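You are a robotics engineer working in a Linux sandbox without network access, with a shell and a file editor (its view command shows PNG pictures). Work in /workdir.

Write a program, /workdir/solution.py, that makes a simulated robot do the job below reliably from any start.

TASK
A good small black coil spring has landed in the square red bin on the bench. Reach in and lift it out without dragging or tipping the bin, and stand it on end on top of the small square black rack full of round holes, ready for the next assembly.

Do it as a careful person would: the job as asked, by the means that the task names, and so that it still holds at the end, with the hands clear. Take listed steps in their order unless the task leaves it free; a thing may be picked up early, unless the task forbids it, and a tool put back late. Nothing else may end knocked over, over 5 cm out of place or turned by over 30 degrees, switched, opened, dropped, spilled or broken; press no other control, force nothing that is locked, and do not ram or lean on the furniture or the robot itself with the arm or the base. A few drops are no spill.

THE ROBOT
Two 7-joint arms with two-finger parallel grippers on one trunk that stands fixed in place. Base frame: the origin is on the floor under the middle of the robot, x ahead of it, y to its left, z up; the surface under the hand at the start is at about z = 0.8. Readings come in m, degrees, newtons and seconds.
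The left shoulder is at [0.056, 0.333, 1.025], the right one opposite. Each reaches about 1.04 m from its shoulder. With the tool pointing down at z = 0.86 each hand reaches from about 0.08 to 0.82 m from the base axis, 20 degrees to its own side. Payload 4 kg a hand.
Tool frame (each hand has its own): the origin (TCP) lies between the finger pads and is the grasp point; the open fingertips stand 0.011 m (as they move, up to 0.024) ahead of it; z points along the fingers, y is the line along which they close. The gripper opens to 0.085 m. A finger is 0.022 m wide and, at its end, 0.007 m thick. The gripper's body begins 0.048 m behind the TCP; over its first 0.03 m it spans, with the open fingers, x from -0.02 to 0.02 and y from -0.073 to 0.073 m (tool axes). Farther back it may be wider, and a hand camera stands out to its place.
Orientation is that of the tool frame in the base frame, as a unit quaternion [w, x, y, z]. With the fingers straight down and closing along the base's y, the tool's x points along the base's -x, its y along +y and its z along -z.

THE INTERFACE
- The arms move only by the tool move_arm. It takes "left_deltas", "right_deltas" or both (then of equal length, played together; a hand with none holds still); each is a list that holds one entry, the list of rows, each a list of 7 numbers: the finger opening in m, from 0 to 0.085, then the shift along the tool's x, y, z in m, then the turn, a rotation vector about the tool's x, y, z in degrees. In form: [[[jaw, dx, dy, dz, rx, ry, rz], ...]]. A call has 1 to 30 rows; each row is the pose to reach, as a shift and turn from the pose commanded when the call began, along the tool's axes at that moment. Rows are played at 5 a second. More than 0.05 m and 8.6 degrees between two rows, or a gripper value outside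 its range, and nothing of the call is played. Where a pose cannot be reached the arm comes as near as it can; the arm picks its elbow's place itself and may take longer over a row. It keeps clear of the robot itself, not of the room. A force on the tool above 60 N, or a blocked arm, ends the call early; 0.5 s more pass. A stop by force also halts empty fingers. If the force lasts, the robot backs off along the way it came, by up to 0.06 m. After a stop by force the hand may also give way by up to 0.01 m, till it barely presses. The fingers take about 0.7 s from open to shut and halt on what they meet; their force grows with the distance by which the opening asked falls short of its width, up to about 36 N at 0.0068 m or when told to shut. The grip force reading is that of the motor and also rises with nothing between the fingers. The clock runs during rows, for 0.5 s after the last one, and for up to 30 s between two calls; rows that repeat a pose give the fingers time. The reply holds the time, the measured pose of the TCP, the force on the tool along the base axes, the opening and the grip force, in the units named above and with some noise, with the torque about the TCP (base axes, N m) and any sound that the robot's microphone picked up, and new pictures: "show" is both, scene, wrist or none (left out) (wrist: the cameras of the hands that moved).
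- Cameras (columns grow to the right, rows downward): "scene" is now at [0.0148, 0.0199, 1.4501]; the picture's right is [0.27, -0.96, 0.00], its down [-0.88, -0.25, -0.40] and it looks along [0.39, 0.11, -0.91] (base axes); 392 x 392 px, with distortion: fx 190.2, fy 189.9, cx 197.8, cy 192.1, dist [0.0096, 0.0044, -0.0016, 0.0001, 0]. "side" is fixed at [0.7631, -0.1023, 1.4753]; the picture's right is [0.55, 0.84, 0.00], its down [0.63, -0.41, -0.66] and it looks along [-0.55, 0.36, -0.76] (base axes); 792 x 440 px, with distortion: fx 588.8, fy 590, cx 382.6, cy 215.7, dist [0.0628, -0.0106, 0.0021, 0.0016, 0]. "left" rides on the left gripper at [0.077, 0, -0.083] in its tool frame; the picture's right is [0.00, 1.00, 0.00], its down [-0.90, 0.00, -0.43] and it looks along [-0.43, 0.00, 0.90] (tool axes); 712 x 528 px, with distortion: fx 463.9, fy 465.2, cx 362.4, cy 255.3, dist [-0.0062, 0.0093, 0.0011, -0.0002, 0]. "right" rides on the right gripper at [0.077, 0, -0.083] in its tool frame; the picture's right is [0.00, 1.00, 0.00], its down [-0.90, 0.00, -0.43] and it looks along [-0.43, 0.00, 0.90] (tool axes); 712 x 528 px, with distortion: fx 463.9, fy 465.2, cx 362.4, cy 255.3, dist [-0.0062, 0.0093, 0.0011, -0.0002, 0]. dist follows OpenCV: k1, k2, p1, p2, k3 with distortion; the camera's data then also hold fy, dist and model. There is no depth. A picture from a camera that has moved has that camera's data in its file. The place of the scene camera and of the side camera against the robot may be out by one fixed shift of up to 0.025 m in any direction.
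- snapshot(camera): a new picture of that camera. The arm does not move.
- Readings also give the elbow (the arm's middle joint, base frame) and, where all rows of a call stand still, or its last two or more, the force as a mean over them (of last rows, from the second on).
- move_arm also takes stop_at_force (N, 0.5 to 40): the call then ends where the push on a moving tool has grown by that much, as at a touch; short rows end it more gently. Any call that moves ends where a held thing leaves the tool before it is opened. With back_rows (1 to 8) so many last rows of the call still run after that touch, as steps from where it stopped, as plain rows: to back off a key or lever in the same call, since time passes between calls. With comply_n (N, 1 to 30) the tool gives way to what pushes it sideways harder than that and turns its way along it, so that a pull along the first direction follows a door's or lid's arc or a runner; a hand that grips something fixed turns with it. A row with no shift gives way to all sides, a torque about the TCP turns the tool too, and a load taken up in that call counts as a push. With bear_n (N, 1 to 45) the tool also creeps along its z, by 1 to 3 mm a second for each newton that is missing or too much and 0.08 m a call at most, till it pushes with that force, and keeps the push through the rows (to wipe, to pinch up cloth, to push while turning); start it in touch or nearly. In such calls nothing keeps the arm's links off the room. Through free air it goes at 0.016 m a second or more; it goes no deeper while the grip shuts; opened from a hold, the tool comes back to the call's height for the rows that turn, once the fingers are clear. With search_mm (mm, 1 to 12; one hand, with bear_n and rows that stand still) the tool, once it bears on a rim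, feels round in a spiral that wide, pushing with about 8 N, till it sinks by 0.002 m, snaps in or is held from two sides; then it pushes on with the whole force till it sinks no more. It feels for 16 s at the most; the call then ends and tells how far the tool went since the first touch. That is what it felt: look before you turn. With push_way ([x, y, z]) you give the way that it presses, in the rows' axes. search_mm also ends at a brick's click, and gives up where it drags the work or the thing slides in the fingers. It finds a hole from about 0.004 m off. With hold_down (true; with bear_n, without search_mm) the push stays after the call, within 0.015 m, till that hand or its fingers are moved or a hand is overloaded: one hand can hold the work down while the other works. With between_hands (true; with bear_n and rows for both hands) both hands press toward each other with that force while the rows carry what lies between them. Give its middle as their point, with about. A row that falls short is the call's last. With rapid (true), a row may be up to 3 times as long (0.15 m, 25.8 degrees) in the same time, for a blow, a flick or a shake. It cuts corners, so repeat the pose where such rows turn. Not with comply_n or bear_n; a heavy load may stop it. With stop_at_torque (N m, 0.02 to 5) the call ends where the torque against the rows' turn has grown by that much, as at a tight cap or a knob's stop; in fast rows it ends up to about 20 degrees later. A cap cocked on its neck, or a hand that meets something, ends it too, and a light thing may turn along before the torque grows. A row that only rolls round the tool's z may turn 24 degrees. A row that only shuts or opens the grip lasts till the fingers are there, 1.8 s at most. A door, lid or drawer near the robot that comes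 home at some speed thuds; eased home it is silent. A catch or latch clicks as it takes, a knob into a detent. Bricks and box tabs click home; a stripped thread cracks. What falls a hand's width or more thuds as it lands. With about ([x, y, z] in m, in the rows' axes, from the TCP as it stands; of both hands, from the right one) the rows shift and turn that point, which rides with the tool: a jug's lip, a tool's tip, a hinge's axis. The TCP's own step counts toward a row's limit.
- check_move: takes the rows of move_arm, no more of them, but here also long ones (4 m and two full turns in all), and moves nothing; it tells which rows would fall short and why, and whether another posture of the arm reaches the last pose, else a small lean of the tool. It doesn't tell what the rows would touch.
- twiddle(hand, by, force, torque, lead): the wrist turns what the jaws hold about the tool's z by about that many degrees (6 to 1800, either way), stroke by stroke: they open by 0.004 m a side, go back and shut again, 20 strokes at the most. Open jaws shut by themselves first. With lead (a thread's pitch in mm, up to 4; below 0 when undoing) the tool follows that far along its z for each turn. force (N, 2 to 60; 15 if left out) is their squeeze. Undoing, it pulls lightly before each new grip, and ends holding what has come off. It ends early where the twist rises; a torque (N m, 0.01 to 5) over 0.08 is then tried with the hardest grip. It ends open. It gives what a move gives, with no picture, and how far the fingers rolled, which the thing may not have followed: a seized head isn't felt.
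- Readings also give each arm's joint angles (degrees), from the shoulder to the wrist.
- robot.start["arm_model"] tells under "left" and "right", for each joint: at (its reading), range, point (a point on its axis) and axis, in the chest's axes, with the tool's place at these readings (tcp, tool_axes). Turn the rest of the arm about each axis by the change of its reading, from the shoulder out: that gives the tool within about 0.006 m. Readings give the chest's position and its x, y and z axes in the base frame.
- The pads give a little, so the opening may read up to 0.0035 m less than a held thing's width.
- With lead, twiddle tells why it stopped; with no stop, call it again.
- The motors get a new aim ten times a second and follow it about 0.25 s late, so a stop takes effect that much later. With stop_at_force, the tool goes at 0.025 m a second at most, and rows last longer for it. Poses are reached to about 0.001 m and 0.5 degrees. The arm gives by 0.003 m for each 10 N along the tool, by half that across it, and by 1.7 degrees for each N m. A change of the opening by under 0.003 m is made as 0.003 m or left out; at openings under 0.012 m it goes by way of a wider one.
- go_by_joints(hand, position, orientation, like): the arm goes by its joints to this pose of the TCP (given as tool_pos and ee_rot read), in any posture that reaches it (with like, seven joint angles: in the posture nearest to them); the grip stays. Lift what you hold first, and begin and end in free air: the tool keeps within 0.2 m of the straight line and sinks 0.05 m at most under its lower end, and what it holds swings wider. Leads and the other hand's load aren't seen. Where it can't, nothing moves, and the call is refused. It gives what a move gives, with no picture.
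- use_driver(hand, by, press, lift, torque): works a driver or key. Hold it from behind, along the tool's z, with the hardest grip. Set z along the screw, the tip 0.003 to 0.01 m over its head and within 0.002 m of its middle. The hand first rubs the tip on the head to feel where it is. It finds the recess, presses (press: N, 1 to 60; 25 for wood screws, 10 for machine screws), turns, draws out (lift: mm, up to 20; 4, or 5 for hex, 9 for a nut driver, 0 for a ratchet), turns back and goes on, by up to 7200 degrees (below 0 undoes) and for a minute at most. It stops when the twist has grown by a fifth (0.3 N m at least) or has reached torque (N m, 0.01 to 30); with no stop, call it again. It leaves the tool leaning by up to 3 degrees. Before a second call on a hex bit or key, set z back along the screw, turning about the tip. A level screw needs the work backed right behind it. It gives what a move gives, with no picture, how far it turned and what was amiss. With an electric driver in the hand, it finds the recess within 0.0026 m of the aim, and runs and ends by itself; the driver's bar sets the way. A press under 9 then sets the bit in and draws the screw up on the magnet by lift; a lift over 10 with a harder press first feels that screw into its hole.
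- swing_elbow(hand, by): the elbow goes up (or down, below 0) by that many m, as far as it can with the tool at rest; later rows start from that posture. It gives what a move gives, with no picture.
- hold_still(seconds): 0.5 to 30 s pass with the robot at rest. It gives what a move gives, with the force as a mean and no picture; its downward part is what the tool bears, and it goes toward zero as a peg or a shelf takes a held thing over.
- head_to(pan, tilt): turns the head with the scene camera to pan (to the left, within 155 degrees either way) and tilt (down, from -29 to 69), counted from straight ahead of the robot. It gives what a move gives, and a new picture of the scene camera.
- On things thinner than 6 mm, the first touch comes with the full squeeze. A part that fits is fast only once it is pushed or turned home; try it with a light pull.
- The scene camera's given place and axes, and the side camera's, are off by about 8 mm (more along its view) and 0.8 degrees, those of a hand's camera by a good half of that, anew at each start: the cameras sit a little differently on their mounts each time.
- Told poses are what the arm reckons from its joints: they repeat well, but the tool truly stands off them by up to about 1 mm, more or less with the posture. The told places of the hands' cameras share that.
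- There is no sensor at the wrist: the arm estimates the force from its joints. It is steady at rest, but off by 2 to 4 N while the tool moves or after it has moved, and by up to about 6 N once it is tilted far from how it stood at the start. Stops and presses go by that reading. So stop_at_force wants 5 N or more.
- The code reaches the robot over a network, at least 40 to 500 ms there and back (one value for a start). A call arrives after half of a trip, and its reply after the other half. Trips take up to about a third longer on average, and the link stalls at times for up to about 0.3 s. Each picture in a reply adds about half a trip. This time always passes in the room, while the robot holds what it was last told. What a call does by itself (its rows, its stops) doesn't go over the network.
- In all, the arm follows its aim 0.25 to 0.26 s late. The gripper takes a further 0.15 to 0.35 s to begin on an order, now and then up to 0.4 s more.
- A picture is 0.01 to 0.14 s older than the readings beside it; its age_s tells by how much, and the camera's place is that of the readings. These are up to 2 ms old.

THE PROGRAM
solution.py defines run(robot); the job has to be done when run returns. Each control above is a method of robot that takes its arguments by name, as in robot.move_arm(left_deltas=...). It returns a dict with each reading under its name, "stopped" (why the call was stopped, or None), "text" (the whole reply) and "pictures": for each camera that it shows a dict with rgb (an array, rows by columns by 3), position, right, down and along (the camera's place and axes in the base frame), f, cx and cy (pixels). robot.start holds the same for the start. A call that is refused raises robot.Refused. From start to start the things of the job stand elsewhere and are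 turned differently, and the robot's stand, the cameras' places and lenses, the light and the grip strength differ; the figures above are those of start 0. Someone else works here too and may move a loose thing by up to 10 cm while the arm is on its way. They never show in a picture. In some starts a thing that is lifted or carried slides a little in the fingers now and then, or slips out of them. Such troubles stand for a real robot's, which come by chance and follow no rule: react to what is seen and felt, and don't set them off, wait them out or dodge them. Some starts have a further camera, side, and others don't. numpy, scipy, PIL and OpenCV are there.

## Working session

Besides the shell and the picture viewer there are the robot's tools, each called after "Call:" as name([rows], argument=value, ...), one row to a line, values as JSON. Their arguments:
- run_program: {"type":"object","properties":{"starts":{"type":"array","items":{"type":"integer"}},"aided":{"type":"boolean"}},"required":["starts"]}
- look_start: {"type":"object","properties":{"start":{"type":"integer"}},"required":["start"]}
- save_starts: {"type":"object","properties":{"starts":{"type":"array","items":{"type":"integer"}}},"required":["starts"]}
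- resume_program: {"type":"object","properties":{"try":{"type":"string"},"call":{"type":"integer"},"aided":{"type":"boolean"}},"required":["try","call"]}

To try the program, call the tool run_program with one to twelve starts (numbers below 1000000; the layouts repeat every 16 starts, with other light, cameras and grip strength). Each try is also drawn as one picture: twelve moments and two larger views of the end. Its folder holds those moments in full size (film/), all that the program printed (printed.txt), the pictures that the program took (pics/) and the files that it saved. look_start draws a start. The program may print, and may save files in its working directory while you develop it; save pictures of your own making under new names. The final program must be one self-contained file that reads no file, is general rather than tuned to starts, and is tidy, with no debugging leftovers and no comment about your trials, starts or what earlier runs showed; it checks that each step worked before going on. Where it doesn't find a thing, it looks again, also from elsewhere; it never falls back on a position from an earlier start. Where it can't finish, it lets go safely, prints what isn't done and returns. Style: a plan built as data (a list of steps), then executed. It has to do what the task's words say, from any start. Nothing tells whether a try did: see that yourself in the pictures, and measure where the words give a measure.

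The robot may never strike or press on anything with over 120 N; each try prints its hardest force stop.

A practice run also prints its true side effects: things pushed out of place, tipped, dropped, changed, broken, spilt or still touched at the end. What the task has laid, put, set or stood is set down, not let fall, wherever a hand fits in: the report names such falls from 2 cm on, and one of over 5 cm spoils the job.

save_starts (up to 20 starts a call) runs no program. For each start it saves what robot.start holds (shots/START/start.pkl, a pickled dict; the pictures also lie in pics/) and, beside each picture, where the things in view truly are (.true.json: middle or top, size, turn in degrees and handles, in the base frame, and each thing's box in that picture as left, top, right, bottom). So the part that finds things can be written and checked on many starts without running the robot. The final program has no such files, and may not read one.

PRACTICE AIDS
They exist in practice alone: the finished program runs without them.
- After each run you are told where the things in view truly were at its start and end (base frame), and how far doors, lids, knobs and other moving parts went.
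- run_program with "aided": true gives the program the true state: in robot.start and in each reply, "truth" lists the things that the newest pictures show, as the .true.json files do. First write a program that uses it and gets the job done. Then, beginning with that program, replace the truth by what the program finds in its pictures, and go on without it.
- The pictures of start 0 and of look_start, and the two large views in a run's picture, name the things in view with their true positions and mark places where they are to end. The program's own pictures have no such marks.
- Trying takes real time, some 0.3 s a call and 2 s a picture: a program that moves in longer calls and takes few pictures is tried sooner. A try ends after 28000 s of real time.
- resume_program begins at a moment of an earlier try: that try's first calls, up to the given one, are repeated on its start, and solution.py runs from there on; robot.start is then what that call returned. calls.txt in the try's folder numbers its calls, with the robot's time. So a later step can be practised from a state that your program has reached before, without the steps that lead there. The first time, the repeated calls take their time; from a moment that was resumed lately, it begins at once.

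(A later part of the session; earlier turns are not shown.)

```bash
cd /workdir; cat src/a_head.py src/b_view.py src/c_rack.py
```

```text
"""Lift the coil spring out of the red bin and stand it on end on the black rack.

The job is the list PLAN at the end of this file. Each step checks its own
result; a step that fails names the step from which the work goes on.
Lengths are in metres, angles in degrees, places in the base frame.
"""
import itertools
from contextlib import suppress
from dataclasses import dataclass, replace
from functools import cached_property, lru_cache, partial

import cv2
import numpy as np
from scipy import ndimage, optimize
from scipy.spatial import ConvexHull, cKDTree
from scipy.spatial.transform import Rotation

# The things.
BENCH_Z = 0.8
BIN_OUTER, BIN_INNER, BIN_HEIGHT, BIN_FLOOR = 0.0525, 0.048, 0.05, 0.003
RACK_HALF, RACK_HEIGHT = 0.0305, 0.014
HOLE_RADIUS = 0.005
HOLES = np.array([(0.0128 * (col - 1.7 + row % 2 / 2), 0.0111 * (row - 2.1))
                  for row in range(5) for col in range(4)])
SPRING_RADIUS, SPRING_LENGTH, WIRE = 0.0072, 0.01, 0.0016

# The robot, in its tool frame.
CAMERA_AT = np.array([0.077, 0.0, -0.083])
CAMERA_SQUINT = 25.5
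TIP_Z, FINGER_HALF = 0.024, 0.011
WRIST_BACK, ARM_LENGTH = 0.3095, 0.72
WIDE_OPEN = 0.085

# How the work is done.
HIGH = 1.13         # a height of the hand that is above everything on the bench
HOVER = 0.06        # how far back the hand stops before it goes in
TIP_GAP = 0.0025    # left under the fingertips in a grip
RELEASE = 0.03      # the opening that lets the spring go
MOST_SETBACKS = 14

UP = np.array([0.0, 0.0, 1.0])
TOOL_DOWN = np.diag([-1.0, 1.0, -1.0])


class Setback(Exception):
    """A step did not work; `resume` names the step to go on from, if not the usual one."""

    def __init__(self, why, resume=None):
        super().__init__(why)
        self.resume = resume


# ---------------------------------------------------------------- geometry

def norm(v):
    return float(np.linalg.norm(v))


def turn(axis, degrees):
    return Rotation.from_euler(axis, degrees, degrees=True).as_matrix()


def heading(v):
    return float(np.degrees(np.arctan2(v[1], v[0])))


def at_height(point, z):
    return np.array([point[0], point[1], z])


def grid(centre, half, step, yaw=0.0):
    """A level square of points; columns run along its x, rows along its y."""
    count = round(half / step)
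    u, v = np.meshgrid(*[np.arange(-count, count + 1) * step] * 2)
    return np.stack([u, v, 0 * u], -1) @ turn("z", yaw).T + centre


@dataclass(frozen=True)
class Pose:
    """A tool pose. With no turn, the fingers point down and the camera is on the robot's side.

    A pitch above 0 leans the wrist toward the camera.
    """
    position: np.ndarray
    yaw: float = 0.0
    pitch: float = 0.0
    roll: float = 0.0

    @cached_property
    def angles(self):
        return np.array([self.yaw, self.pitch, self.roll], float)

    @cached_property
    def axes(self):
        return Rotation.from_euler("ZYX", self.angles * (1, -1, -1), degrees=True).as_matrix() @ TOOL_DOWN

    def to_base(self, points):
        return points @ self.axes.T + self.position

    def to_tool(self, points):
        return (points - self.position) @ self.axes

    def shifted(self, by):
        return replace(self, position=self.position + by)

    def backed(self, distance):
        return self.shifted(-distance * self.axes[:, 2])

    def toward(self, other, share):
        return Pose(self.position + share * (other.position - self.position),
                    *(self.angles + share * (other.angles - self.angles)))


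def stepped(route, step, degrees=6.0):
    """Poses along `route`, after its first, no farther apart than `step` and `degrees`."""
    poses = []
    for start, end in zip(route, route[1:]):
        count = int(max(norm(end.position - start.position) / step, norm(end.angles - start.angles) / degrees)) + 1
        poses += [start.toward(end, (index + 1) / count) for index in range(count)]
    return poses


def viewpoint(target, yaw, slant, height):
    """The pose in which the hand camera, `height` above `target`, looks at it `slant` off the vertical."""
    eye = target + height * (UP - np.tan(np.radians(slant)) * turn("z", yaw)[:, 0])
    pose = Pose(eye, yaw, slant - CAMERA_SQUINT)
    return pose.shifted(-pose.axes @ CAMERA_AT)


@lru_cache(maxsize=32)
def finger_outline(opening):
    """Corner points of the convex pieces of both fingers and their links."""
    tip = TIP_Z - 0.013 * (opening / WIDE_OPEN) ** 2.4
    face = opening / 2
    knuckle = 0.064 + 0.009 * opening / WIDE_OPEN
    pieces = [
        (FINGER_HALF, [(face, 0), (face + 0.0075, 0), (face + 0.0075, 0.0375), (face, 0.0375)]),
        (0.008, [(face + 0.0075, 0.006), (face + 0.0131, 0.011), (face + 0.0131, 0.0375), (face + 0.0075, 0.0375)]),
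        (0.0135, [(face, 0.0375), (face + 0.0131, 0.0375), (face + 0.0285, 0.0455), (face + 0.032, 0.052),
                  (face, 0.052)]),
        (0.0195, [(face + 0.001, 0.0455), (face + 0.013, 0.0455), (0.02, 0.095), (0.007, 0.095)]),
        (0.0135, [(face + 0.019, 0.052), (face + 0.032, 0.05), (knuckle, tip + 0.068), (knuckle, tip + 0.08),
                  (knuckle - 0.015, tip + 0.08)]),
    ]
    return [np.array([(x, side * y, tip - back) for x in (-half, half) for y, back in outline])
            for half, outline in pieces for side in (-1, 1)]


@lru_cache(maxsize=1)
def body_outline():
    """Corner points of the convex pieces of the hand's body, its camera and the wrist."""
    boxes = [((-0.053, 0), (-0.02, 0.02), (-0.122, -0.086)),
             ((0, 0.096), (-0.016, 0.016), (-0.13, -0.084)),
             ((0, 0.075), (-0.047, 0.047), (-0.167, -0.14)),
             ((-0.02, 0.02), (-0.04, 0.04), (-0.09, -0.048))]
    wrist = [turn("z", angle)[:, 0] * 0.043 + UP * z for angle in range(0, 360, 30) for z in (-0.085, -0.36)]
    return [np.array(list(itertools.product(*box))) for box in boxes] + [np.array(wrist)]


@lru_cache(maxsize=8)
def hand_faces(opening):
    """The planes that bound the hand's pieces, and where each piece's planes begin."""
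    faces = [np.unique(ConvexHull(piece).equations.round(6), axis=0)
             for piece in finger_outline(opening) + body_outline()]
    return np.vstack(faces), np.cumsum([0] + [len(planes) for planes in faces[:-1]])


def clearance(pose, opening, points):
    """How far the hand at least stays from `points`, counted up to 0.05 m."""
    local = pose.to_tool(points)
    local = local[(np.abs(local[:, :2]).max(1) < 0.15) & (local[:, 2] < TIP_Z + 0.05)]
    if not len(local):
        return 0.05
    planes, starts = hand_faces(opening)
    return min(np.maximum.reduceat(planes[:, :3] @ local.T + planes[:, 3:], starts).min(), 0.05)


def lowest(pose, pieces):
    return pose.to_base(np.vstack(pieces))[:, 2].min()


def cheapest(options, surcharge, allowed=lambda option: True):
    """Of (cost, option) pairs, the allowed one that costs least once its surcharge, 0 or more, is added."""
    best = (np.inf, None)
    for cost, option in sorted(options, key=lambda pair: pair[0]):
        if cost >= best[0]:
            break
        total = cost + surcharge(option)
        if total < best[0] and allowed(option):
            best = (total, option)
    return best


# ---------------------------------------------------------------- pictures

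class View:
    """A picture with its camera, and for a hand camera the hand's pose and opening.

    `mount` corrects the told camera by a shift and a turn in its own axes.
    """

    def __init__(self, picture, mount=None, pose=None, opening=None):
        self.picture, self.pose, self.opening = picture, pose, opening
        self.rgb = np.ascontiguousarray(picture["rgb"], np.uint8)
        self.grey = self.rgb.mean(2, dtype=np.float32)
        self.lens = np.array([[picture["f"], 0, picture["cx"]],
                              [0, picture.get("fy", picture["f"]), picture["cy"]], [0, 0, 1]])
        self.dist = np.array(picture.get("dist", np.zeros(5)), float)
        self.eye, self.axes = self.mounted(np.zeros(6) if mount is None else mount)
        self.free = np.ones(self.grey.shape, np.float32)
        if pose is not None:
            self.mask_fingers()

    def mounted(self, mount):
        told = np.stack([self.picture[name] for name in ("right", "down", "along")], 1)
        return self.picture["position"] + told @ mount[:3], told @ Rotation.from_rotvec(mount[3:]).as_matrix()

    def mask_fingers(self):
        for piece in finger_outline(self.opening):
            corners = self.project(self.pose.to_base(piece))
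            cv2.fillConvexPoly(self.free, cv2.convexHull(corners.astype(np.int32)), 0)
        self.free = cv2.erode(self.free, np.ones((9, 9)))

    def project(self, points):
        local = (np.asarray(points) - self.eye) @ self.axes
        depth = np.maximum(local[..., 2], 1e-3)
        x, y = np.clip(local[..., 0] / depth, -4, 4), np.clip(local[..., 1] / depth, -4, 4)
        k1, k2, p1, p2, k3 = self.dist
        r2 = np.minimum(x * x + y * y, 3.5)
        scale = 1 + r2 * (k1 + r2 * (k2 + r2 * k3))
        bent = np.stack([x * scale + 2 * p1 * x * y + p2 * (r2 + 2 * x * x),
                         y * scale + 2 * p2 * x * y + p1 * (r2 + 2 * y * y)], -1)
        return (bent * self.lens.diagonal()[:2] + self.lens[:2, 2]).astype(np.float32)

    def rays(self, pixels):
        """Sight lines through pixels, in the camera's axes."""
        flat = cv2.undistortPoints(np.asarray(pixels, float).reshape(-1, 1, 2), self.lens, self.dist)[:, 0]
        return np.c_[flat, np.ones(len(flat))]

    def sample(self, image, points):
        """The image at a grid of points, and which of these the camera sees."""
        pixels = self.project(points)
        return (cv2.remap(image, pixels, None, cv2.INTER_LINEAR, borderMode=cv2.BORDER_REPLICATE),
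                cv2.remap(self.free, pixels, None, cv2.INTER_NEAREST) > 0)

    def shows(self, point):
        """Whether the ground just around `point` is in the picture and mostly clear of the fingers."""
        return self.sample(self.grey, grid(point, 0.01, 0.001))[1].mean() > 0.65


def blur(image, sigma):
    return cv2.GaussianBlur(np.asarray(image, np.float32), (0, 0), sigma)


def correlation(a, b):
    if a.size < 30:
        return 0.0
    a, b = a - a.mean(), b - b.mean()
    return float((a * b).sum() / (np.sqrt((a * a).sum() * (b * b).sum()) + 1e-9))


def peaks(score, spacing, least, count):
    """Row and column of the highest local maxima."""
    found = np.argwhere((score == ndimage.maximum_filter(score, spacing)) & (score > least))
    return sorted(map(tuple, found), key=lambda cell: -score[cell])[:count]


def climb(score, start, steps):
    """A local maximum of `score` near `start`, and its value."""
    count = len(start)
    best = optimize.minimize(lambda u: -score(start + u * steps), np.zeros(count), method="Nelder-Mead",
                             options={"initial_simplex": np.vstack([np.zeros(count), np.eye(count)]),
                                      "xatol": 0.04, "fatol": 1e-3, "maxfev": 70 * count})
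    return start + best.x * steps, -best.fun


def find_fingertips(views):
    """Each open fingertip's place in the first view, with the pixel where it stays while the ground passes behind."""
    view, slack = views[0], 40
    brightest = np.max([one.grey for one in views], axis=0)
    edges = blur(brightest, 1) - blur(brightest, 4)
    outline = [view.pose.to_base(piece * (0.87, 1, 1) - (0, 0, 0.0019)) for piece in finger_outline(view.opening)]
    found = []
    for pad, rib in zip(outline[:2], outline[2:4]):
        drawn = np.ones_like(edges)
        for piece in (pad, rib):
            cv2.fillConvexPoly(drawn, cv2.convexHull(np.int32(view.project(piece) * 16)), 0, shift=4)
        tip = pad[(pad - pad.mean(0)) @ view.pose.axes[:, 2] > 0]
        left, top = np.int32(view.project(tip).min(0) - 14)
        right, bottom = np.int32(view.project(tip).max(0) + (14, 45))
        score = cv2.matchTemplate(edges[top - slack:bottom + slack, left - slack:right + slack],
                                  (blur(drawn, 1) - blur(drawn, 4))[top:bottom, left:right], cv2.TM_CCOEFF_NORMED)
        _, match, _, shift = cv2.minMaxLoc(score)
        if match > 0.45:
            found.append((tip.mean(0), view.project(tip.mean(0)) + shift - slack))
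    return found


def calibrate(views):
    """How the hand camera sits on its mount.

    Under the right correction, sight lines to shared features meet and the fingertips lie where they are seen.
    """
    tips = [(tip, views[0].rays(pixel)[0]) for tip, pixel in find_fingertips(views)]
    sift, matcher = cv2.SIFT_create(1500, contrastThreshold=0.02), cv2.BFMatcher()
    features = [sift.detectAndCompute(view.grey.astype(np.uint8),
                                      cv2.erode(view.free, np.ones((45, 45))).astype(np.uint8)) for view in views]
    pairs = []
    for i, j in itertools.combinations(range(len(views)), 2):
        (points_i, marks_i), (points_j, marks_j) = features[i], features[j]
        if min(len(points_i), len(points_j)) < 2:
            continue
        good = [a for a, b in matcher.knnMatch(marks_i, marks_j, k=2) if a.distance < 0.7 * b.distance]
        if len(good) >= 8 and norm(views[i].eye - views[j].eye) > 0.02:
            pairs.append((i, j, views[i].rays([points_i[m.queryIdx].pt for m in good]),
                          views[j].rays([points_j[m.trainIdx].pt for m in good])))
    spread = np.array([0.003] * 3 + [0.005] * 3)

    def misfit(scaled):
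        cameras = [view.mounted(scaled * spread) for view in views]
        parts = [scaled]
        for tip, ray in tips:
            local = (tip - cameras[0][0]) @ cameras[0][1]
            parts.append(3 * views[0].lens[0, 0] * (local / local[2] - ray)[:2])
        for i, j, rays_i, rays_j in pairs:
            normal = np.cross(cameras[j][0] - cameras[i][0], rays_i @ cameras[i][1].T)
            normal /= np.linalg.norm(normal, axis=1, keepdims=True)
            pixels = views[j].lens[0, 0] * (normal * (rays_j @ cameras[j][1].T)).sum(1)
            parts.append(pixels / np.sqrt(1 + (pixels / tolerance) ** 2))
        return np.concatenate(parts)

    scaled = np.zeros(6)
    for tolerance in (4.0, 0.8):
        scaled = optimize.least_squares(misfit, scaled).x
    return scaled * spread


# ---------------------------------------------------------------- finding the bin and the rack

@dataclass
class Square:
    """The bin or the rack: the middle of its top, and its turn."""
    top: np.ndarray
    yaw: float

    def local(self, points):
        return (points - self.top) @ turn("z", self.yaw)

    def covers(self, points, half):
        return np.abs(self.local(points)[..., :2]).max(-1) < half


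def bin_walls(square):
    """Points on the inside of the bin's walls and on its rim."""
    rings = [(BIN_INNER, -depth) for depth in np.arange(0, BIN_HEIGHT - 0.002, 0.005)] + [(BIN_OUTER, 0)]
    wall = np.array([(half, along, z) for half, z in rings for along in np.linspace(-half, half, 28)])
    return np.vstack([wall @ turn("z", square.yaw + angle).T for angle in range(0, 360, 90)]) + square.top


def find_bin(view, bench, near, half):
    """The red square of the bin's size within `half` of `near`, or None."""
    step = half / 200
    points = grid(at_height(near, bench + BIN_HEIGHT), half, step)
    rgb, seen = view.sample(blur(view.rgb, 0.7), points)
    red = seen & (rgb[..., 0] > 1.65 * rgb[..., 1:].max(-1) + 3)
    outlines, _ = cv2.findContours(red.astype(np.uint8), cv2.RETR_EXTERNAL, cv2.CHAIN_APPROX_NONE)
    for outline in sorted(outlines, key=cv2.contourArea, reverse=True):
        middle, size, angle = cv2.minAreaRect(outline)
        if cv2.contourArea(outline) * step ** 2 > 2 * BIN_OUTER ** 2 and max(size) * step < 3.4 * BIN_OUTER:
            return Square(points[0, 0] + np.r_[middle, 0] * step, (angle + 45) % 90 - 45)
    return None


def rack_guesses(view, bench, near, half):
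    """Places of dark, colourless patches of the rack's size with lighter ground around, the likeliest first."""
    step = 0.004
    points = grid(at_height(near, bench + RACK_HEIGHT * 0.7), half, step)
    away = np.linalg.norm(grid(np.zeros(3), 0.06, step), axis=-1)
    core, ring = (np.float32(mask / mask.sum()) for mask in (away < 0.027, (away > 0.046) & (away < 0.06)))
    value, seen = view.sample(np.log(view.rgb.max(2).astype(np.float32) + 25), points)
    inside = cv2.filter2D(value, -1, core)
    uneven = np.sqrt(np.maximum(cv2.filter2D(value ** 2, -1, core) - inside ** 2, 0))
    around = ndimage.percentile_filter(value, 25, footprint=ring > 0)
    score = (around - inside - uneven) * (cv2.filter2D(np.float32(seen), -1, core) > 0.95)
    return [points[cell] for cell in peaks(score, 25, 0.2, 2)]


def hole_pattern(points):
    """1 on the rack's top and 0 in its holes, at points in the rack's own axes."""
    to_hole = np.linalg.norm(points[..., None, :2] - HOLES, axis=-1).min(-1)
    return np.clip((to_hole - HOLE_RADIUS) / 0.0016 + 0.5, 0, 1).astype(np.float32)


def fit_rack(views, rack, free_height=False):
    """Slide the hole pattern till it matches the pictures; gives the rack and the match, 0 to 1."""
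    face = grid(np.zeros(3), 0.027, 0.0006)
    pattern = hole_pattern(face)

    def placed(u):
        return Square(np.array([u[0], u[1], u[3] if free_height else rack.top[2]]), u[2])

    def match(u):
        trial, scores = placed(u), []
        for view in views:
            grey, seen = view.sample(view.grey, face @ turn("z", trial.yaw).T + trial.top)
            scores.append(correlation(np.log(grey[seen] + 10), pattern[seen]) if seen.mean() > 0.4 else 0.0)
        return np.mean(scores)

    count = 4 if free_height else 3
    start = np.array([rack.top[0], rack.top[1], rack.yaw, rack.top[2]])
    best, score = climb(match, start[:count], np.array([0.001, 0.001, 2.0, 0.002])[:count])
    return placed(best), score


def find_rack(view, bench, near, half, known=()):
    """The rack within `half` of `near`, told by its holes, or None. `known` holds places to try as well."""
    step = 0.001
    points = grid(at_height(near, bench + RACK_HEIGHT), half + RACK_HALF, step)
    grey, _ = view.sample(view.grey, points)
    shade = np.log(blur(grey, 0.7) + 10)
    trials = []
    for yaw in range(0, 360, 6):
        face = grid(np.zeros(3), 0.036, step, -yaw)
        inside = np.float32(np.abs(face).max(-1) < 0.027)
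        score = np.nan_to_num(cv2.matchTemplate(shade, hole_pattern(face), cv2.TM_CCOEFF_NORMED, mask=inside),
                              posinf=0, neginf=0)
        score[score > 1] = 0
        row, col = np.unravel_index(score.argmax(), score.shape)
        trials.append((score[row, col], Square(points[row + len(face) // 2, col + len(face) // 2], yaw)))
    trials.sort(key=lambda trial: -trial[0])
    fits = [fit_rack([view], trial) for trial in [*known, *(trial for _, trial in trials[:5])]]
    rack, score = max(fits, key=lambda fit: fit[1])
    return rack if score > 0.52 else None
```

```bash
cd /workdir; cat src/d_stereo.py src/e_spring.py src/f_arm.py
```

```text
# ---------------------------------------------------------------- what stands around

def sweep_heights(view, others, levels, shrink=0.625):
    """The points seen along the edges in `view`, each at the level where the other pictures agree with it."""
    size = (round(view.grey.shape[1] * shrink), round(view.grey.shape[0] * shrink))
    lens = np.diag([shrink, shrink, 1]) @ view.lens

    def straightened(one):
        lookup = cv2.initUndistortRectifyMap(one.lens, one.dist, None, lens, size, cv2.CV_32FC1)
        return (cv2.remap(blur(np.sqrt(one.grey) * 16, 0.8), *lookup, cv2.INTER_LINEAR),
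                cv2.erode(cv2.remap(np.uint8(one.free), *lookup, cv2.INTER_NEAREST), np.ones((7, 7)), borderValue=0))

    def from_level(one, z):
        return lens @ one.axes.T @ np.c_[np.eye(3)[:, :2], UP * z - one.eye]

    def mean(image):
        return cv2.blur(image, (7, 7))

    grey, free = straightened(view)
    middle = mean(grey)
    variance = mean(grey * grey) - middle ** 2 + 3
    pictures = [straightened(other) for other in others]
    scores = np.zeros((len(levels),) + grey.shape, np.float32)
    for score, z in zip(scores, levels):
        count = np.zeros_like(free)
        for other, (other_grey, other_free) in zip(others, pictures):
            warp = from_level(view, z) @ np.linalg.inv(from_level(other, z))
            moved = cv2.warpPerspective(other_grey, warp, size)
            seen = cv2.warpPerspective(other_free, warp, size, flags=cv2.INTER_NEAREST)
            level = mean(moved)
            spread = variance + mean(moved * moved) - level ** 2 + 0.1 * (level - middle) ** 2
            score += np.maximum(2 * (mean(moved * grey) - level * middle) / spread, 0) * seen
            count += seen
        score /= np.maximum(count, np.float32(2.5))
    best, top = scores.argmax(0), scores.max(0)
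    rival = np.zeros_like(top)
    for index, score in enumerate(scores):
        rival = np.maximum(rival, score * (np.abs(best - index) > 6))
    sure = (top > 0.56) & (top > rival + 0.1) & (free > 0)
    rows, cols = np.nonzero(sure)
    rays = np.c_[cols, rows, np.ones(len(rows))] @ np.linalg.inv(lens).T @ view.axes.T
    return view.eye + rays * ((levels[best[sure]] - view.eye[2]) / rays[:, 2])[:, None]


def map_obstacles(views, bench, near, half=0.3, step=0.005):
    """Points that fill whatever rises from the bench around `near`, as seen alike from several places."""
    eye_z = min(view.eye[2] for view in views)
    levels = eye_z - 1 / np.linspace(1 / (eye_z - bench + 0.015), 1 / 0.12, 120)
    tops = [sweep_heights(view, [other for other in views if other is not view], levels) for view in views[:5]]
    tops = [top[(top[:, 2] > bench + 0.02) & (np.abs(top - near)[:, :2].max(1) < half)] for top in tops]
    trees = [cKDTree(top) for top in tops]
    kept = [top[sum(tree.query_ball_point(top, 0.004, return_length=True) >= 4 for tree in trees) >= 3]
            for top in tops]
    cells, counts = np.unique(np.round((np.vstack(kept) - UP * bench) / step).astype(int), axis=0, return_counts=True)
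    cells = cells[counts >= 5]
    cells = cells[cKDTree(cells[:, :2]).query_ball_point(cells[:, :2], 3, return_length=True) >= 7]
    filled = {(x, y, below) for x, y, z in cells for below in (z, *range(4, z, 2))}
    return np.array(sorted(filled), float).reshape(-1, 3) * step + UP * bench


# ---------------------------------------------------------------- finding the spring

@dataclass
class Spring:
    """The spring's middle and axis, and how well the pictures bear them out (0 to 1)."""
    centre: np.ndarray
    axis: np.ndarray
    match: float = 0.0

    @property
    def lean(self):
        return np.degrees(np.arctan2(norm(self.axis[:2]), abs(self.axis[2])))

    @property
    def standing(self):
        return self.lean < 45

    @property
    def foot(self):
        lean = np.radians(self.lean)
        return self.centre[2] - np.cos(lean) * SPRING_LENGTH / 2 - np.sin(lean) * SPRING_RADIUS

    def wire(self):
        across = np.linalg.svd(self.axis[None])[2][1:]
        angles = np.linspace(0, 2 * np.pi, 40, endpoint=False)
        ring = np.c_[np.cos(angles), np.sin(angles)] @ across * (SPRING_RADIUS - WIRE / 2)
        turns = np.linspace(-0.5, 0.5, 6) * (SPRING_LENGTH - WIRE)
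        return (self.centre + ring + turns[:, None, None] * self.axis).reshape(-1, 3)


def darkness(view):
    """High on the spring against the red bin or the pale bench."""
    rgb = blur(view.rgb, 0.8)
    return 0.6 * np.log(rgb[..., 2] + 8) - np.log(rgb[..., 0] + 8)


def oddness(view, rack):
    """High where the rack's top does not look like bare top or hole."""
    rows, cols = np.indices(view.grey.shape)
    rays = view.rays(np.stack([cols, rows], -1)) @ view.axes.T
    local = rack.local(view.eye + rays * (rack.top[2] - view.eye[2]) / np.minimum(rays[:, 2:], -1e-3))
    on_top = np.abs(local).max(1) < RACK_HALF - 0.003
    odd = np.zeros(len(local), np.float32)
    usable = on_top & (view.free.ravel() > 0)
    if usable.sum() > 100:
        rgb, local = blur(view.rgb, 1.0).reshape(-1, 3)[usable], local[usable]
        pattern = hole_pattern(local)
        terms = np.c_[np.ones(len(local)), pattern, pattern[:, None] * local[:, :2]]
        rest = rgb - terms @ np.linalg.lstsq(terms, rgb, rcond=None)[0]
        level = rgb[pattern > 0.9].mean() + 1
        tint = np.maximum(rest[:, 0] + rest[:, 2] - 2 * rest[:, 1], 0)
        odd[usable] = np.minimum((np.abs(rest.mean(1)) * np.abs(2 * pattern - 1) + 1.5 * tint) / level, 0.7)
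    return blur(odd.reshape(view.grey.shape), 1.0)


def spring_match(looks, spring):
    """How well the spring's outline agrees with each (view, cue picture) in `looks`."""
    patch = grid(np.zeros(3), 0.012, 0.0005)[..., :2]
    disc, wire, scores = np.linalg.norm(patch, axis=-1) < 0.012, spring.wire(), []
    for view, cue in looks:
        sight = spring.centre - view.eye
        right = np.cross(view.axes[:, 1], sight)
        across = np.array([right / norm(right), np.cross(sight, right) / norm(sight) / norm(right)])
        offsets = wire - view.eye
        flat = offsets @ across.T * (sight @ sight / (offsets @ sight))[:, None]
        values, seen = view.sample(cue, spring.centre + patch @ across)
        used = seen & disc
        if used.sum() < 0.55 * disc.sum():
            scores.append(0.0)
            continue
        shape = blur(np.clip((0.55 * WIRE - cKDTree(flat).query(patch)[0]) / 0.0005 + 0.5, 0, 1), 0.8)
        weight = blur(used, 4) + 1e-6
        scores.append(correlation(*[(image - blur(image * used, 4) / weight)[used] for image in (values, shape)]))
    return float(np.mean(scores))


def fit_spring(looks, near, foot, free_height=False):
    """The standing or lying spring near `near`, resting at height `foot`, that fits the pictures best."""
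    def posed(u, standing):
        rest = u[-1] if free_height else foot
        if standing:
            return Spring(at_height(u, rest + SPRING_LENGTH / 2), UP)
        return Spring(at_height(u, rest + SPRING_RADIUS), turn("z", u[2])[:, 0])

    def fitted(start, steps, standing):
        start, steps = np.array(start + [foot] * free_height), np.array(steps + [0.002] * free_height)
        best, match = climb(lambda u: spring_match(looks, posed(u, standing)), start, steps)
        spring = posed(best, standing)
        spring.match = match
        return spring

    upright = fitted([near[0], near[1]], [0.0015, 0.0015], True)
    yaw = max(range(0, 180, 20), key=lambda a: spring_match(looks, posed([*upright.centre[:2], a, upright.foot], False)))
    lying = fitted([*upright.centre[:2], yaw], [0.0015, 0.0015, 15.0], False)
    return max(upright, lying, key=lambda spring: spring.match)


def springs_in(view, cue, near, half, foot, yaw=0.0, count=3):
    """Springs that may rest at height `foot` in a square around `near`, the best match first."""
    step, rim = 0.001, 14
    points = grid(at_height(near, foot + SPRING_LENGTH / 2), half + rim * step, step, yaw)
    values, seen = view.sample(cue, points)
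    away = np.linalg.norm(grid(np.zeros(3), 0.012, step), axis=-1)
    core = np.float32(away < SPRING_RADIUS) / np.count_nonzero(away < SPRING_RADIUS)
    around = ndimage.percentile_filter(values, 75, footprint=np.abs(away - 0.011) < 0.0005)
    score = (cv2.filter2D(values, -1, core) - around) * (cv2.filter2D(np.float32(seen), -1, core) > 0.9)
    inner = np.s_[rim:-rim, rim:-rim]
    found = [fit_spring([(view, cue)], points[inner][cell], foot) for cell in peaks(score[inner], 13, 0.08, count)]
    return sorted(found, key=lambda spring: -spring.match)


# ---------------------------------------------------------------- the arms

class Arm:
    """One arm with its gripper and hand camera."""

    def __init__(self, robot, side):
        self.robot, self.side, self.readings = robot, side, robot.start
        self.sign = 1 if side == "left" else -1
        self.shoulder = robot.start["chest position"] + np.array([0.06, self.sign * 0.333, 0])
        self.jaw = WIDE_OPEN
        self.mount = None

    def read(self, name):
        return self.readings[f"{self.side}_{name}"]

    @property
    def pose(self):
        axes = Rotation.from_quat(np.roll(self.read("ee_rot"), -1)).as_matrix()
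        yaw, pitch, roll = Rotation.from_matrix(axes @ TOOL_DOWN).as_euler("ZYX", degrees=True) * (1, -1, -1)
        return Pose(np.array(self.read("tool_pos")), self.sign * ((self.sign * yaw + 100) % 360 - 100), pitch, roll)

    def stretch(self, pose):
        return norm(pose.backed(WRIST_BACK).position - self.shoulder)

    def reaches(self, pose):
        """Whether the arm is long enough for `pose`; the wrist turns less far inward when it is stretched."""
        stretch = self.stretch(pose)
        return stretch < ARM_LENGTH and np.interp(stretch, (0.55, 0.68), (-75, -35)) <= self.sign * pose.yaw <= 240

    def deltas(self, poses):
        start = self.pose
        rows = [np.r_[self.jaw, start.to_tool(pose.position),
                      Rotation.from_matrix(start.axes.T @ pose.axes).as_rotvec(degrees=True)] for pose in poses]
        return {f"{self.side}_deltas": [np.array(rows).tolist()]}

    def can_follow(self, *route):
        """Whether the robot itself expects to reach every pose of `route`."""
        reply = self.robot.check_move(**self.deltas(stepped([self.pose, *route], 0.1, 30)))
        return not reply.get(f"{self.side} hand would fall short")

    def move(self, *route, step=0.03, guard=None):
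        """Go along `route` and settle; False if something stopped the arm. `guard` is the force that does."""
        poses = stepped([self.pose, *route], step)
        poses += poses[-1:] * 2
        limit = {"stop_at_force": guard} if guard else {}
        for first in range(0, len(poses), 29):
            self.readings = self.robot.move_arm(**self.deltas(poses[first:first + 29]), show="none", **limit)
            if self.readings["stopped"]:
                return False
        return True

    def grip(self, jaw):
        """Drive the fingers to `jaw`; gives the opening that they come to."""
        if jaw != self.jaw:
            self.jaw = jaw
            self.readings = self.robot.move_arm(**self.deltas([self.pose] * 6), show="none")
        return self.read("width")

    def park(self):
        self.move(Pose(np.array([0.36, self.sign * 0.36, HIGH])))

    def unwind(self):
        """Take a posture that leaves the wrist free to turn, if the present one does not."""
        if self.read("joint angles")[6] < 0:
            self.readings = self.robot.go_by_joints(hand=self.side, position=[0.38, self.sign * 0.12, HIGH],
                                                    orientation=[0, 0, 1, 0], like=[-10, 35, -85, 85, 35, 90, 100])

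    def look(self):
        picture = self.robot.snapshot(camera=self.side)["pictures"][self.side]
        return View(picture, self.mount, self.pose, self.read("width"))
```

```bash
cd /workdir; cat src/g_job.py
```

```text
# ---------------------------------------------------------------- what is known, and getting about

def overviews(robot):
    """Pictures of the whole bench: from each camera that overlooks it, then with the head turned."""
    for camera in ("scene", "side") if "side" in robot.start["pictures"] else ("scene",):
        yield View(robot.snapshot(camera=camera)["pictures"][camera])
    for pan in (0, 35, -35):
        yield View(robot.head_to(pan=pan, tilt=60)["pictures"]["scene"])


def rack_leads(robot):
    """Places at which to look for the rack: what resembles it from afar, then the bench piece by piece."""
    for view in overviews(robot):
        yield from rack_guesses(view, BENCH_Z, (0.55, 0), 0.36)
    for x, y in itertools.product((0.55, 0.4, 0.7), (0, 0.17, -0.17)):
        yield np.array([x, y, BENCH_Z])


class Job:
    """The robot, and what it has found out so far."""

    def __init__(self, robot):
        self.robot = robot
        self.arms = [Arm(robot, "left"), Arm(robot, "right")]
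        self.arm = None
        self.bench = BENCH_Z
        self.bin = self.rack = None
        self.clutter = np.zeros((0, 3))
        self.spring = None      # where it was last seen or felt
        self.held = None        # the spring in the tool frame, while it is gripped
        self.goal = None        # the pose in which it is gripped or set down next
        self.opening = None     # the opening with which the fingers go in to grip it
        self.pitch = 0.0        # the lean that the hand needs at the rack
        self.unmoved = False    # whether a second search found the spring where it had been

    @property
    def other_arm(self):
        return next(arm for arm in self.arms if arm is not self.arm)

    @property
    def bin_floor(self):
        return at_height(self.bin.top, self.bench + BIN_FLOOR)

    @property
    def obstacles(self):
        return np.vstack([self.clutter, bin_walls(self.bin)])

    def edges_beside(self, spring):
        """Points on the bin and, unless `spring` is on top of it, on the rack."""
        rack = grid(self.rack.top, RACK_HALF, 0.0044, self.rack.yaw).reshape(-1, 3)
        return np.vstack([bin_walls(self.bin), rack[:0] if self.on_rack(spring.centre) else rack])

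    def on_rack(self, point):
        return self.rack.covers(point, RACK_HALF)

    def ground(self, point):
        """The point on the rack, the bin's floor or the bench under `point`."""
        rise = RACK_HEIGHT if self.on_rack(point) else BIN_FLOOR if self.bin.covers(point, BIN_OUTER) else 0
        return at_height(point, self.bench + rise)

    def hidden_in_bin(self, eye, point):
        """Whether the bin's wall stands between `eye` and a point in the bin."""
        at_rim = point + (eye - point) * (self.bin.top[2] - point[2]) / (eye[2] - point[2])
        return self.bin.covers(point, BIN_OUTER) and not self.bin.covers(at_rim, BIN_INNER - 0.006)

    def cue(self, view, point):
        """`view` with the picture in which a spring at `point` would stand out."""
        return view, oddness(view, self.rack) if self.on_rack(point) else darkness(view)

    def work_with(self, arm):
        """Raise `arm` and get the other one out of its way."""
        if arm is not self.arm:
            self.arm = arm
            self.other_arm.park()
            arm.move(replace(arm.pose, position=at_height(arm.pose.position, HIGH)))
            arm.unwind()

    def travel(self, goal, guard=None):
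        """Go to `goal` by the shortest way that keeps clear of everything known."""
        arm, start = self.arm, self.arm.pose
        opening, walls = round(arm.read("width"), 3), bin_walls(self.bin)
        aside = turn("z", heading(goal.position - start.position))[:, 1]
        routes = [(0.0, [goal])]
        for rise in (0, 0.02, 0.07, 0.15):
            routes.append((0.002 + rise * 0.04, [start.shifted(UP * rise), goal.shifted(UP * rise), goal]))
            for share, swerve in itertools.product((0.65, 0.3), (0, 0.05, -0.05, 0.1, -0.1)):
                via = start.toward(goal, share).position + UP * rise + aside * swerve
                routes.append((0.001 + rise * 0.05 + abs(swerve) * 0.03, [replace(goal, position=via), goal]))

        def squeeze(poses, points, enough):
            rooms = [clearance(pose, opening, points) for pose in poses]
            wanted = min(rooms[0], rooms[-1], enough)
            return max(wanted - min(rooms), 0) if min(rooms) > min(wanted - 0.002, 0.006) else np.inf

        def tightness(route):
            poses = [start] + stepped([start, *route], 0.012, 10)
            if arm.reaches(start) and not all(map(arm.reaches, poses)):
                return np.inf
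            return 2 * squeeze(poses, walls, 0.01) + squeeze(poses, self.clutter, 0.022)

        _, route = cheapest(routes, tightness)
        if route is None:
            raise Setback("there is no clear way for the hand")
        arrived = arm.move(*route, guard=guard)
        self.check_hold()
        if not arrived or norm(arm.pose.position - goal.position) > 0.01:
            arm.move(arm.pose.toward(start, 0.1).shifted(UP * 0.01), step=0.01)
            raise Setback("the hand did not get through")

    def look_at(self, target, yaw, slant, height):
        """A picture of `target` from about the given viewpoint, as near to it as the hand can go."""
        for _ in range(30):
            pose = viewpoint(target, self.arm.sign * yaw, slant, height)
            if not self.arm.reaches(pose):
                slant += 1.5
            elif clearance(pose, round(self.arm.jaw, 3), self.obstacles) < 0.025:
                height += 0.01
            else:
                self.travel(pose)
                return self.arm.look()
        raise Setback("the hand camera cannot get to where it has to look")

    def back_out(self):
        """Draw the fingers back along their length, to above the rim of the bin."""
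        pose = self.arm.pose
        below = self.bench + BIN_HEIGHT + 0.015 - lowest(pose, finger_outline(0.0))
        if below > 0:
            self.arm.move(pose.backed(below / -pose.axes[2, 2]), step=0.01)

    def check_hold(self):
        if self.held and self.arm.read("width") < 0.6 * SPRING_LENGTH:
            self.spring, self.held = Spring(self.arm.pose.to_base(self.held.centre), UP), None
            raise Setback("the spring has slipped out of the fingers", find_spring)


# ---------------------------------------------------------------- choosing how to take it and put it down

def fits(job, arm, pose):
    """Whether the arm can go in to `pose`, with the hand's body above the low things on the bench."""
    return (arm.reaches(pose) and arm.reaches(pose.backed(HOVER))
            and lowest(pose, body_outline()) > job.bench + BIN_HEIGHT + 0.005)


def crowding(pose, opening, obstacles, enough, least):
    """By how much the hand's room on its way in to `pose` falls short of `enough`; endless below `least`."""
    room = enough
    for distance in np.linspace(0, HOVER, 5):
        room = min(room, clearance(pose.backed(distance), opening, obstacles))
        if room < least:
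            return np.inf
    return enough - room


def grasps(job):
    """Costs, poses and openings with which the pads would close on the spring's middle.

    A lying spring is best taken across its width with the hand leaning, so that the opposite lean raises it.
    """
    spring, sign = job.spring, job.arm.sign
    if spring.standing:
        yaws = [job.bin.yaw + sign * angle for angle in range(-75, 241, 15)]
    else:
        yaws = [heading(spring.axis) + angle for angle in range(-450, 451, 90)]
    for yaw, pitch, roll in itertools.product(yaws, (0, 8, -8, 15, -15, 21, -22, -32), (0, 6, -6)):
        pose = Pose(spring.centre, yaw, pitch, roll)
        end_on = abs(spring.axis @ pose.axes[:, 1]) > 0.7
        width = SPRING_LENGTH if end_on else 2 * SPRING_RADIUS
        if spring.standing:
            unfit = abs(pitch - job.pitch) * 1.2e-4
        else:
            unfit = 0.007 if end_on else max(21 - abs(pitch), 0) * 2.5e-4
        along = pose.axes[:, 0] * (1, 1, 0) / norm(pose.axes[:2, 0])
        for shift, play in itertools.product((0, 0.003, -0.003, 0.006, -0.006), (0.016, 0.009)):
            opening = round(width + play, 3)
            moved = pose.shifted(along * shift)
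            gap = lowest(moved, finger_outline(opening)[:2]) - spring.foot
            moved = moved.backed((gap - TIP_GAP) / pose.axes[2, 2])
            x, _, z = moved.to_tool(spring.centre)
            bite = min(TIP_Z - z, FINGER_HALF - abs(x) - 0.002, 0.003)
            if bite > 0.0005:
                yield unfit + abs(yaw) * 1e-5 + abs(roll) * 2e-4 + abs(x) * 0.15 - play * 0.35 - bite, (moved, opening)


def plan_grasp(job):
    """The pose and the opening with which to take the spring, or None."""
    arm, edges = job.arm, job.edges_beside(job.spring)

    def surcharge(grasp):
        pose, opening = grasp
        if not fits(job, arm, pose) or clearance(pose, SPRING_LENGTH, edges) < 0:
            return np.inf
        return (2 * crowding(pose, opening, edges, 0.0045, 0.002)
                + 0.3 * crowding(pose, opening, job.clutter, 0.02, 0.002)
                + 0.003 * job.hidden_in_bin(pose.to_base(CAMERA_AT), job.spring.centre))

    return cheapest(grasps(job), surcharge, lambda grasp: arm.can_follow(grasp[0].backed(HOVER), grasp[0]))[1]


def plan_slide(job):
    """A pose with the shut fingertips on top of the spring, and a stroke from there into the open; or None."""
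    arm, spring = job.arm, job.spring
    obstacles = np.vstack([job.edges_beside(spring), job.clutter])
    nearest = cKDTree(obstacles[:, :2])
    way = max(offsets(1.0), key=lambda way: nearest.query((spring.centre + way * 0.025)[:2])[0])
    on_top = at_height(spring.centre, 2 * spring.centre[2] - spring.foot + TIP_Z)
    options = [(norm(shift + way * 0.002) + abs(yaw) * 1e-6, Pose(on_top + shift, job.bin.yaw + arm.sign * yaw))
               for yaw in (0, 90) for shift in grid(np.zeros(3), 0.009, 0.001).reshape(-1, 3)]
    _, pose = cheapest(options, lambda pose: crowding(pose, 0.0, obstacles, 0.002, 0.0015) if fits(job, arm, pose)
                       else np.inf)
    return pose and (pose, way * np.clip(0.015 - 1.5 * (pose.position - on_top) @ way, 0.008, 0.018))


def placings(arm, held, spot, yaws, pitches, shifts):
    """Poses in which the held spring or a fingertip just meets the ground near `spot`, with the spring's lean."""
    for yaw, pitch in itertools.product(yaws, pitches):
        pose = Pose(np.zeros(3), arm.sign * yaw, pitch)
        spring = Spring(pose.to_base(held.centre), pose.axes @ held.axis)
        low = min(spring.foot, lowest(pose, finger_outline(2 * SPRING_RADIUS)[:2]))
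        for shift in shifts:
            yield spring.lean, norm(shift), pose.shifted(spot + shift - at_height(spring.centre, low))


def offsets(distance):
    return [np.zeros(3)] + [turn("z", angle)[:, 0] * distance for angle in range(0, 360, 45)]


def plan_standing(job, arm, held, allowed=lambda pose: True):
    """The cost and the pose with which `arm` best stands the held spring on the rack."""
    obstacles = job.obstacles
    options = [(lean * 6e-4 + shift * 0.6 + abs(pose.yaw) * 2e-5, pose) for lean, shift, pose in
               placings(arm, held, job.rack.top, range(-70, 241, 10), range(-33, 22, 3), offsets(0.008)) if lean < 11]

    def surcharge(pose):
        if not fits(job, arm, pose):
            return np.inf
        return crowding(pose, RELEASE, obstacles, 0.025, 0.004) + 0.25 * max(arm.stretch(pose.backed(HOVER)) - 0.7, 0)

    return cheapest(options, surcharge, allowed)


def plan_resting(job, spot):
    """A pose in which to put the spring down near `spot` for a better grip: on its end if it will tip that way."""
    arm, obstacles = job.arm, job.obstacles
    options = [((lean if lean < 42 else 150 - lean) * 3e-4 + shift * 0.2 + abs(pose.yaw - arm.pose.yaw) * 1e-5, pose)
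               for lean, shift, pose in
               placings(arm, job.held, spot, range(-45, 226, 45), range(-39, 22, 3), offsets(0.012))]

    def surcharge(pose):
        return 2 * crowding(pose, RELEASE, obstacles, 0.006, 0.002) if fits(job, arm, pose) else np.inf

    return cheapest(options, surcharge, lambda pose: arm.can_follow(pose.backed(HOVER), pose))[1]
```

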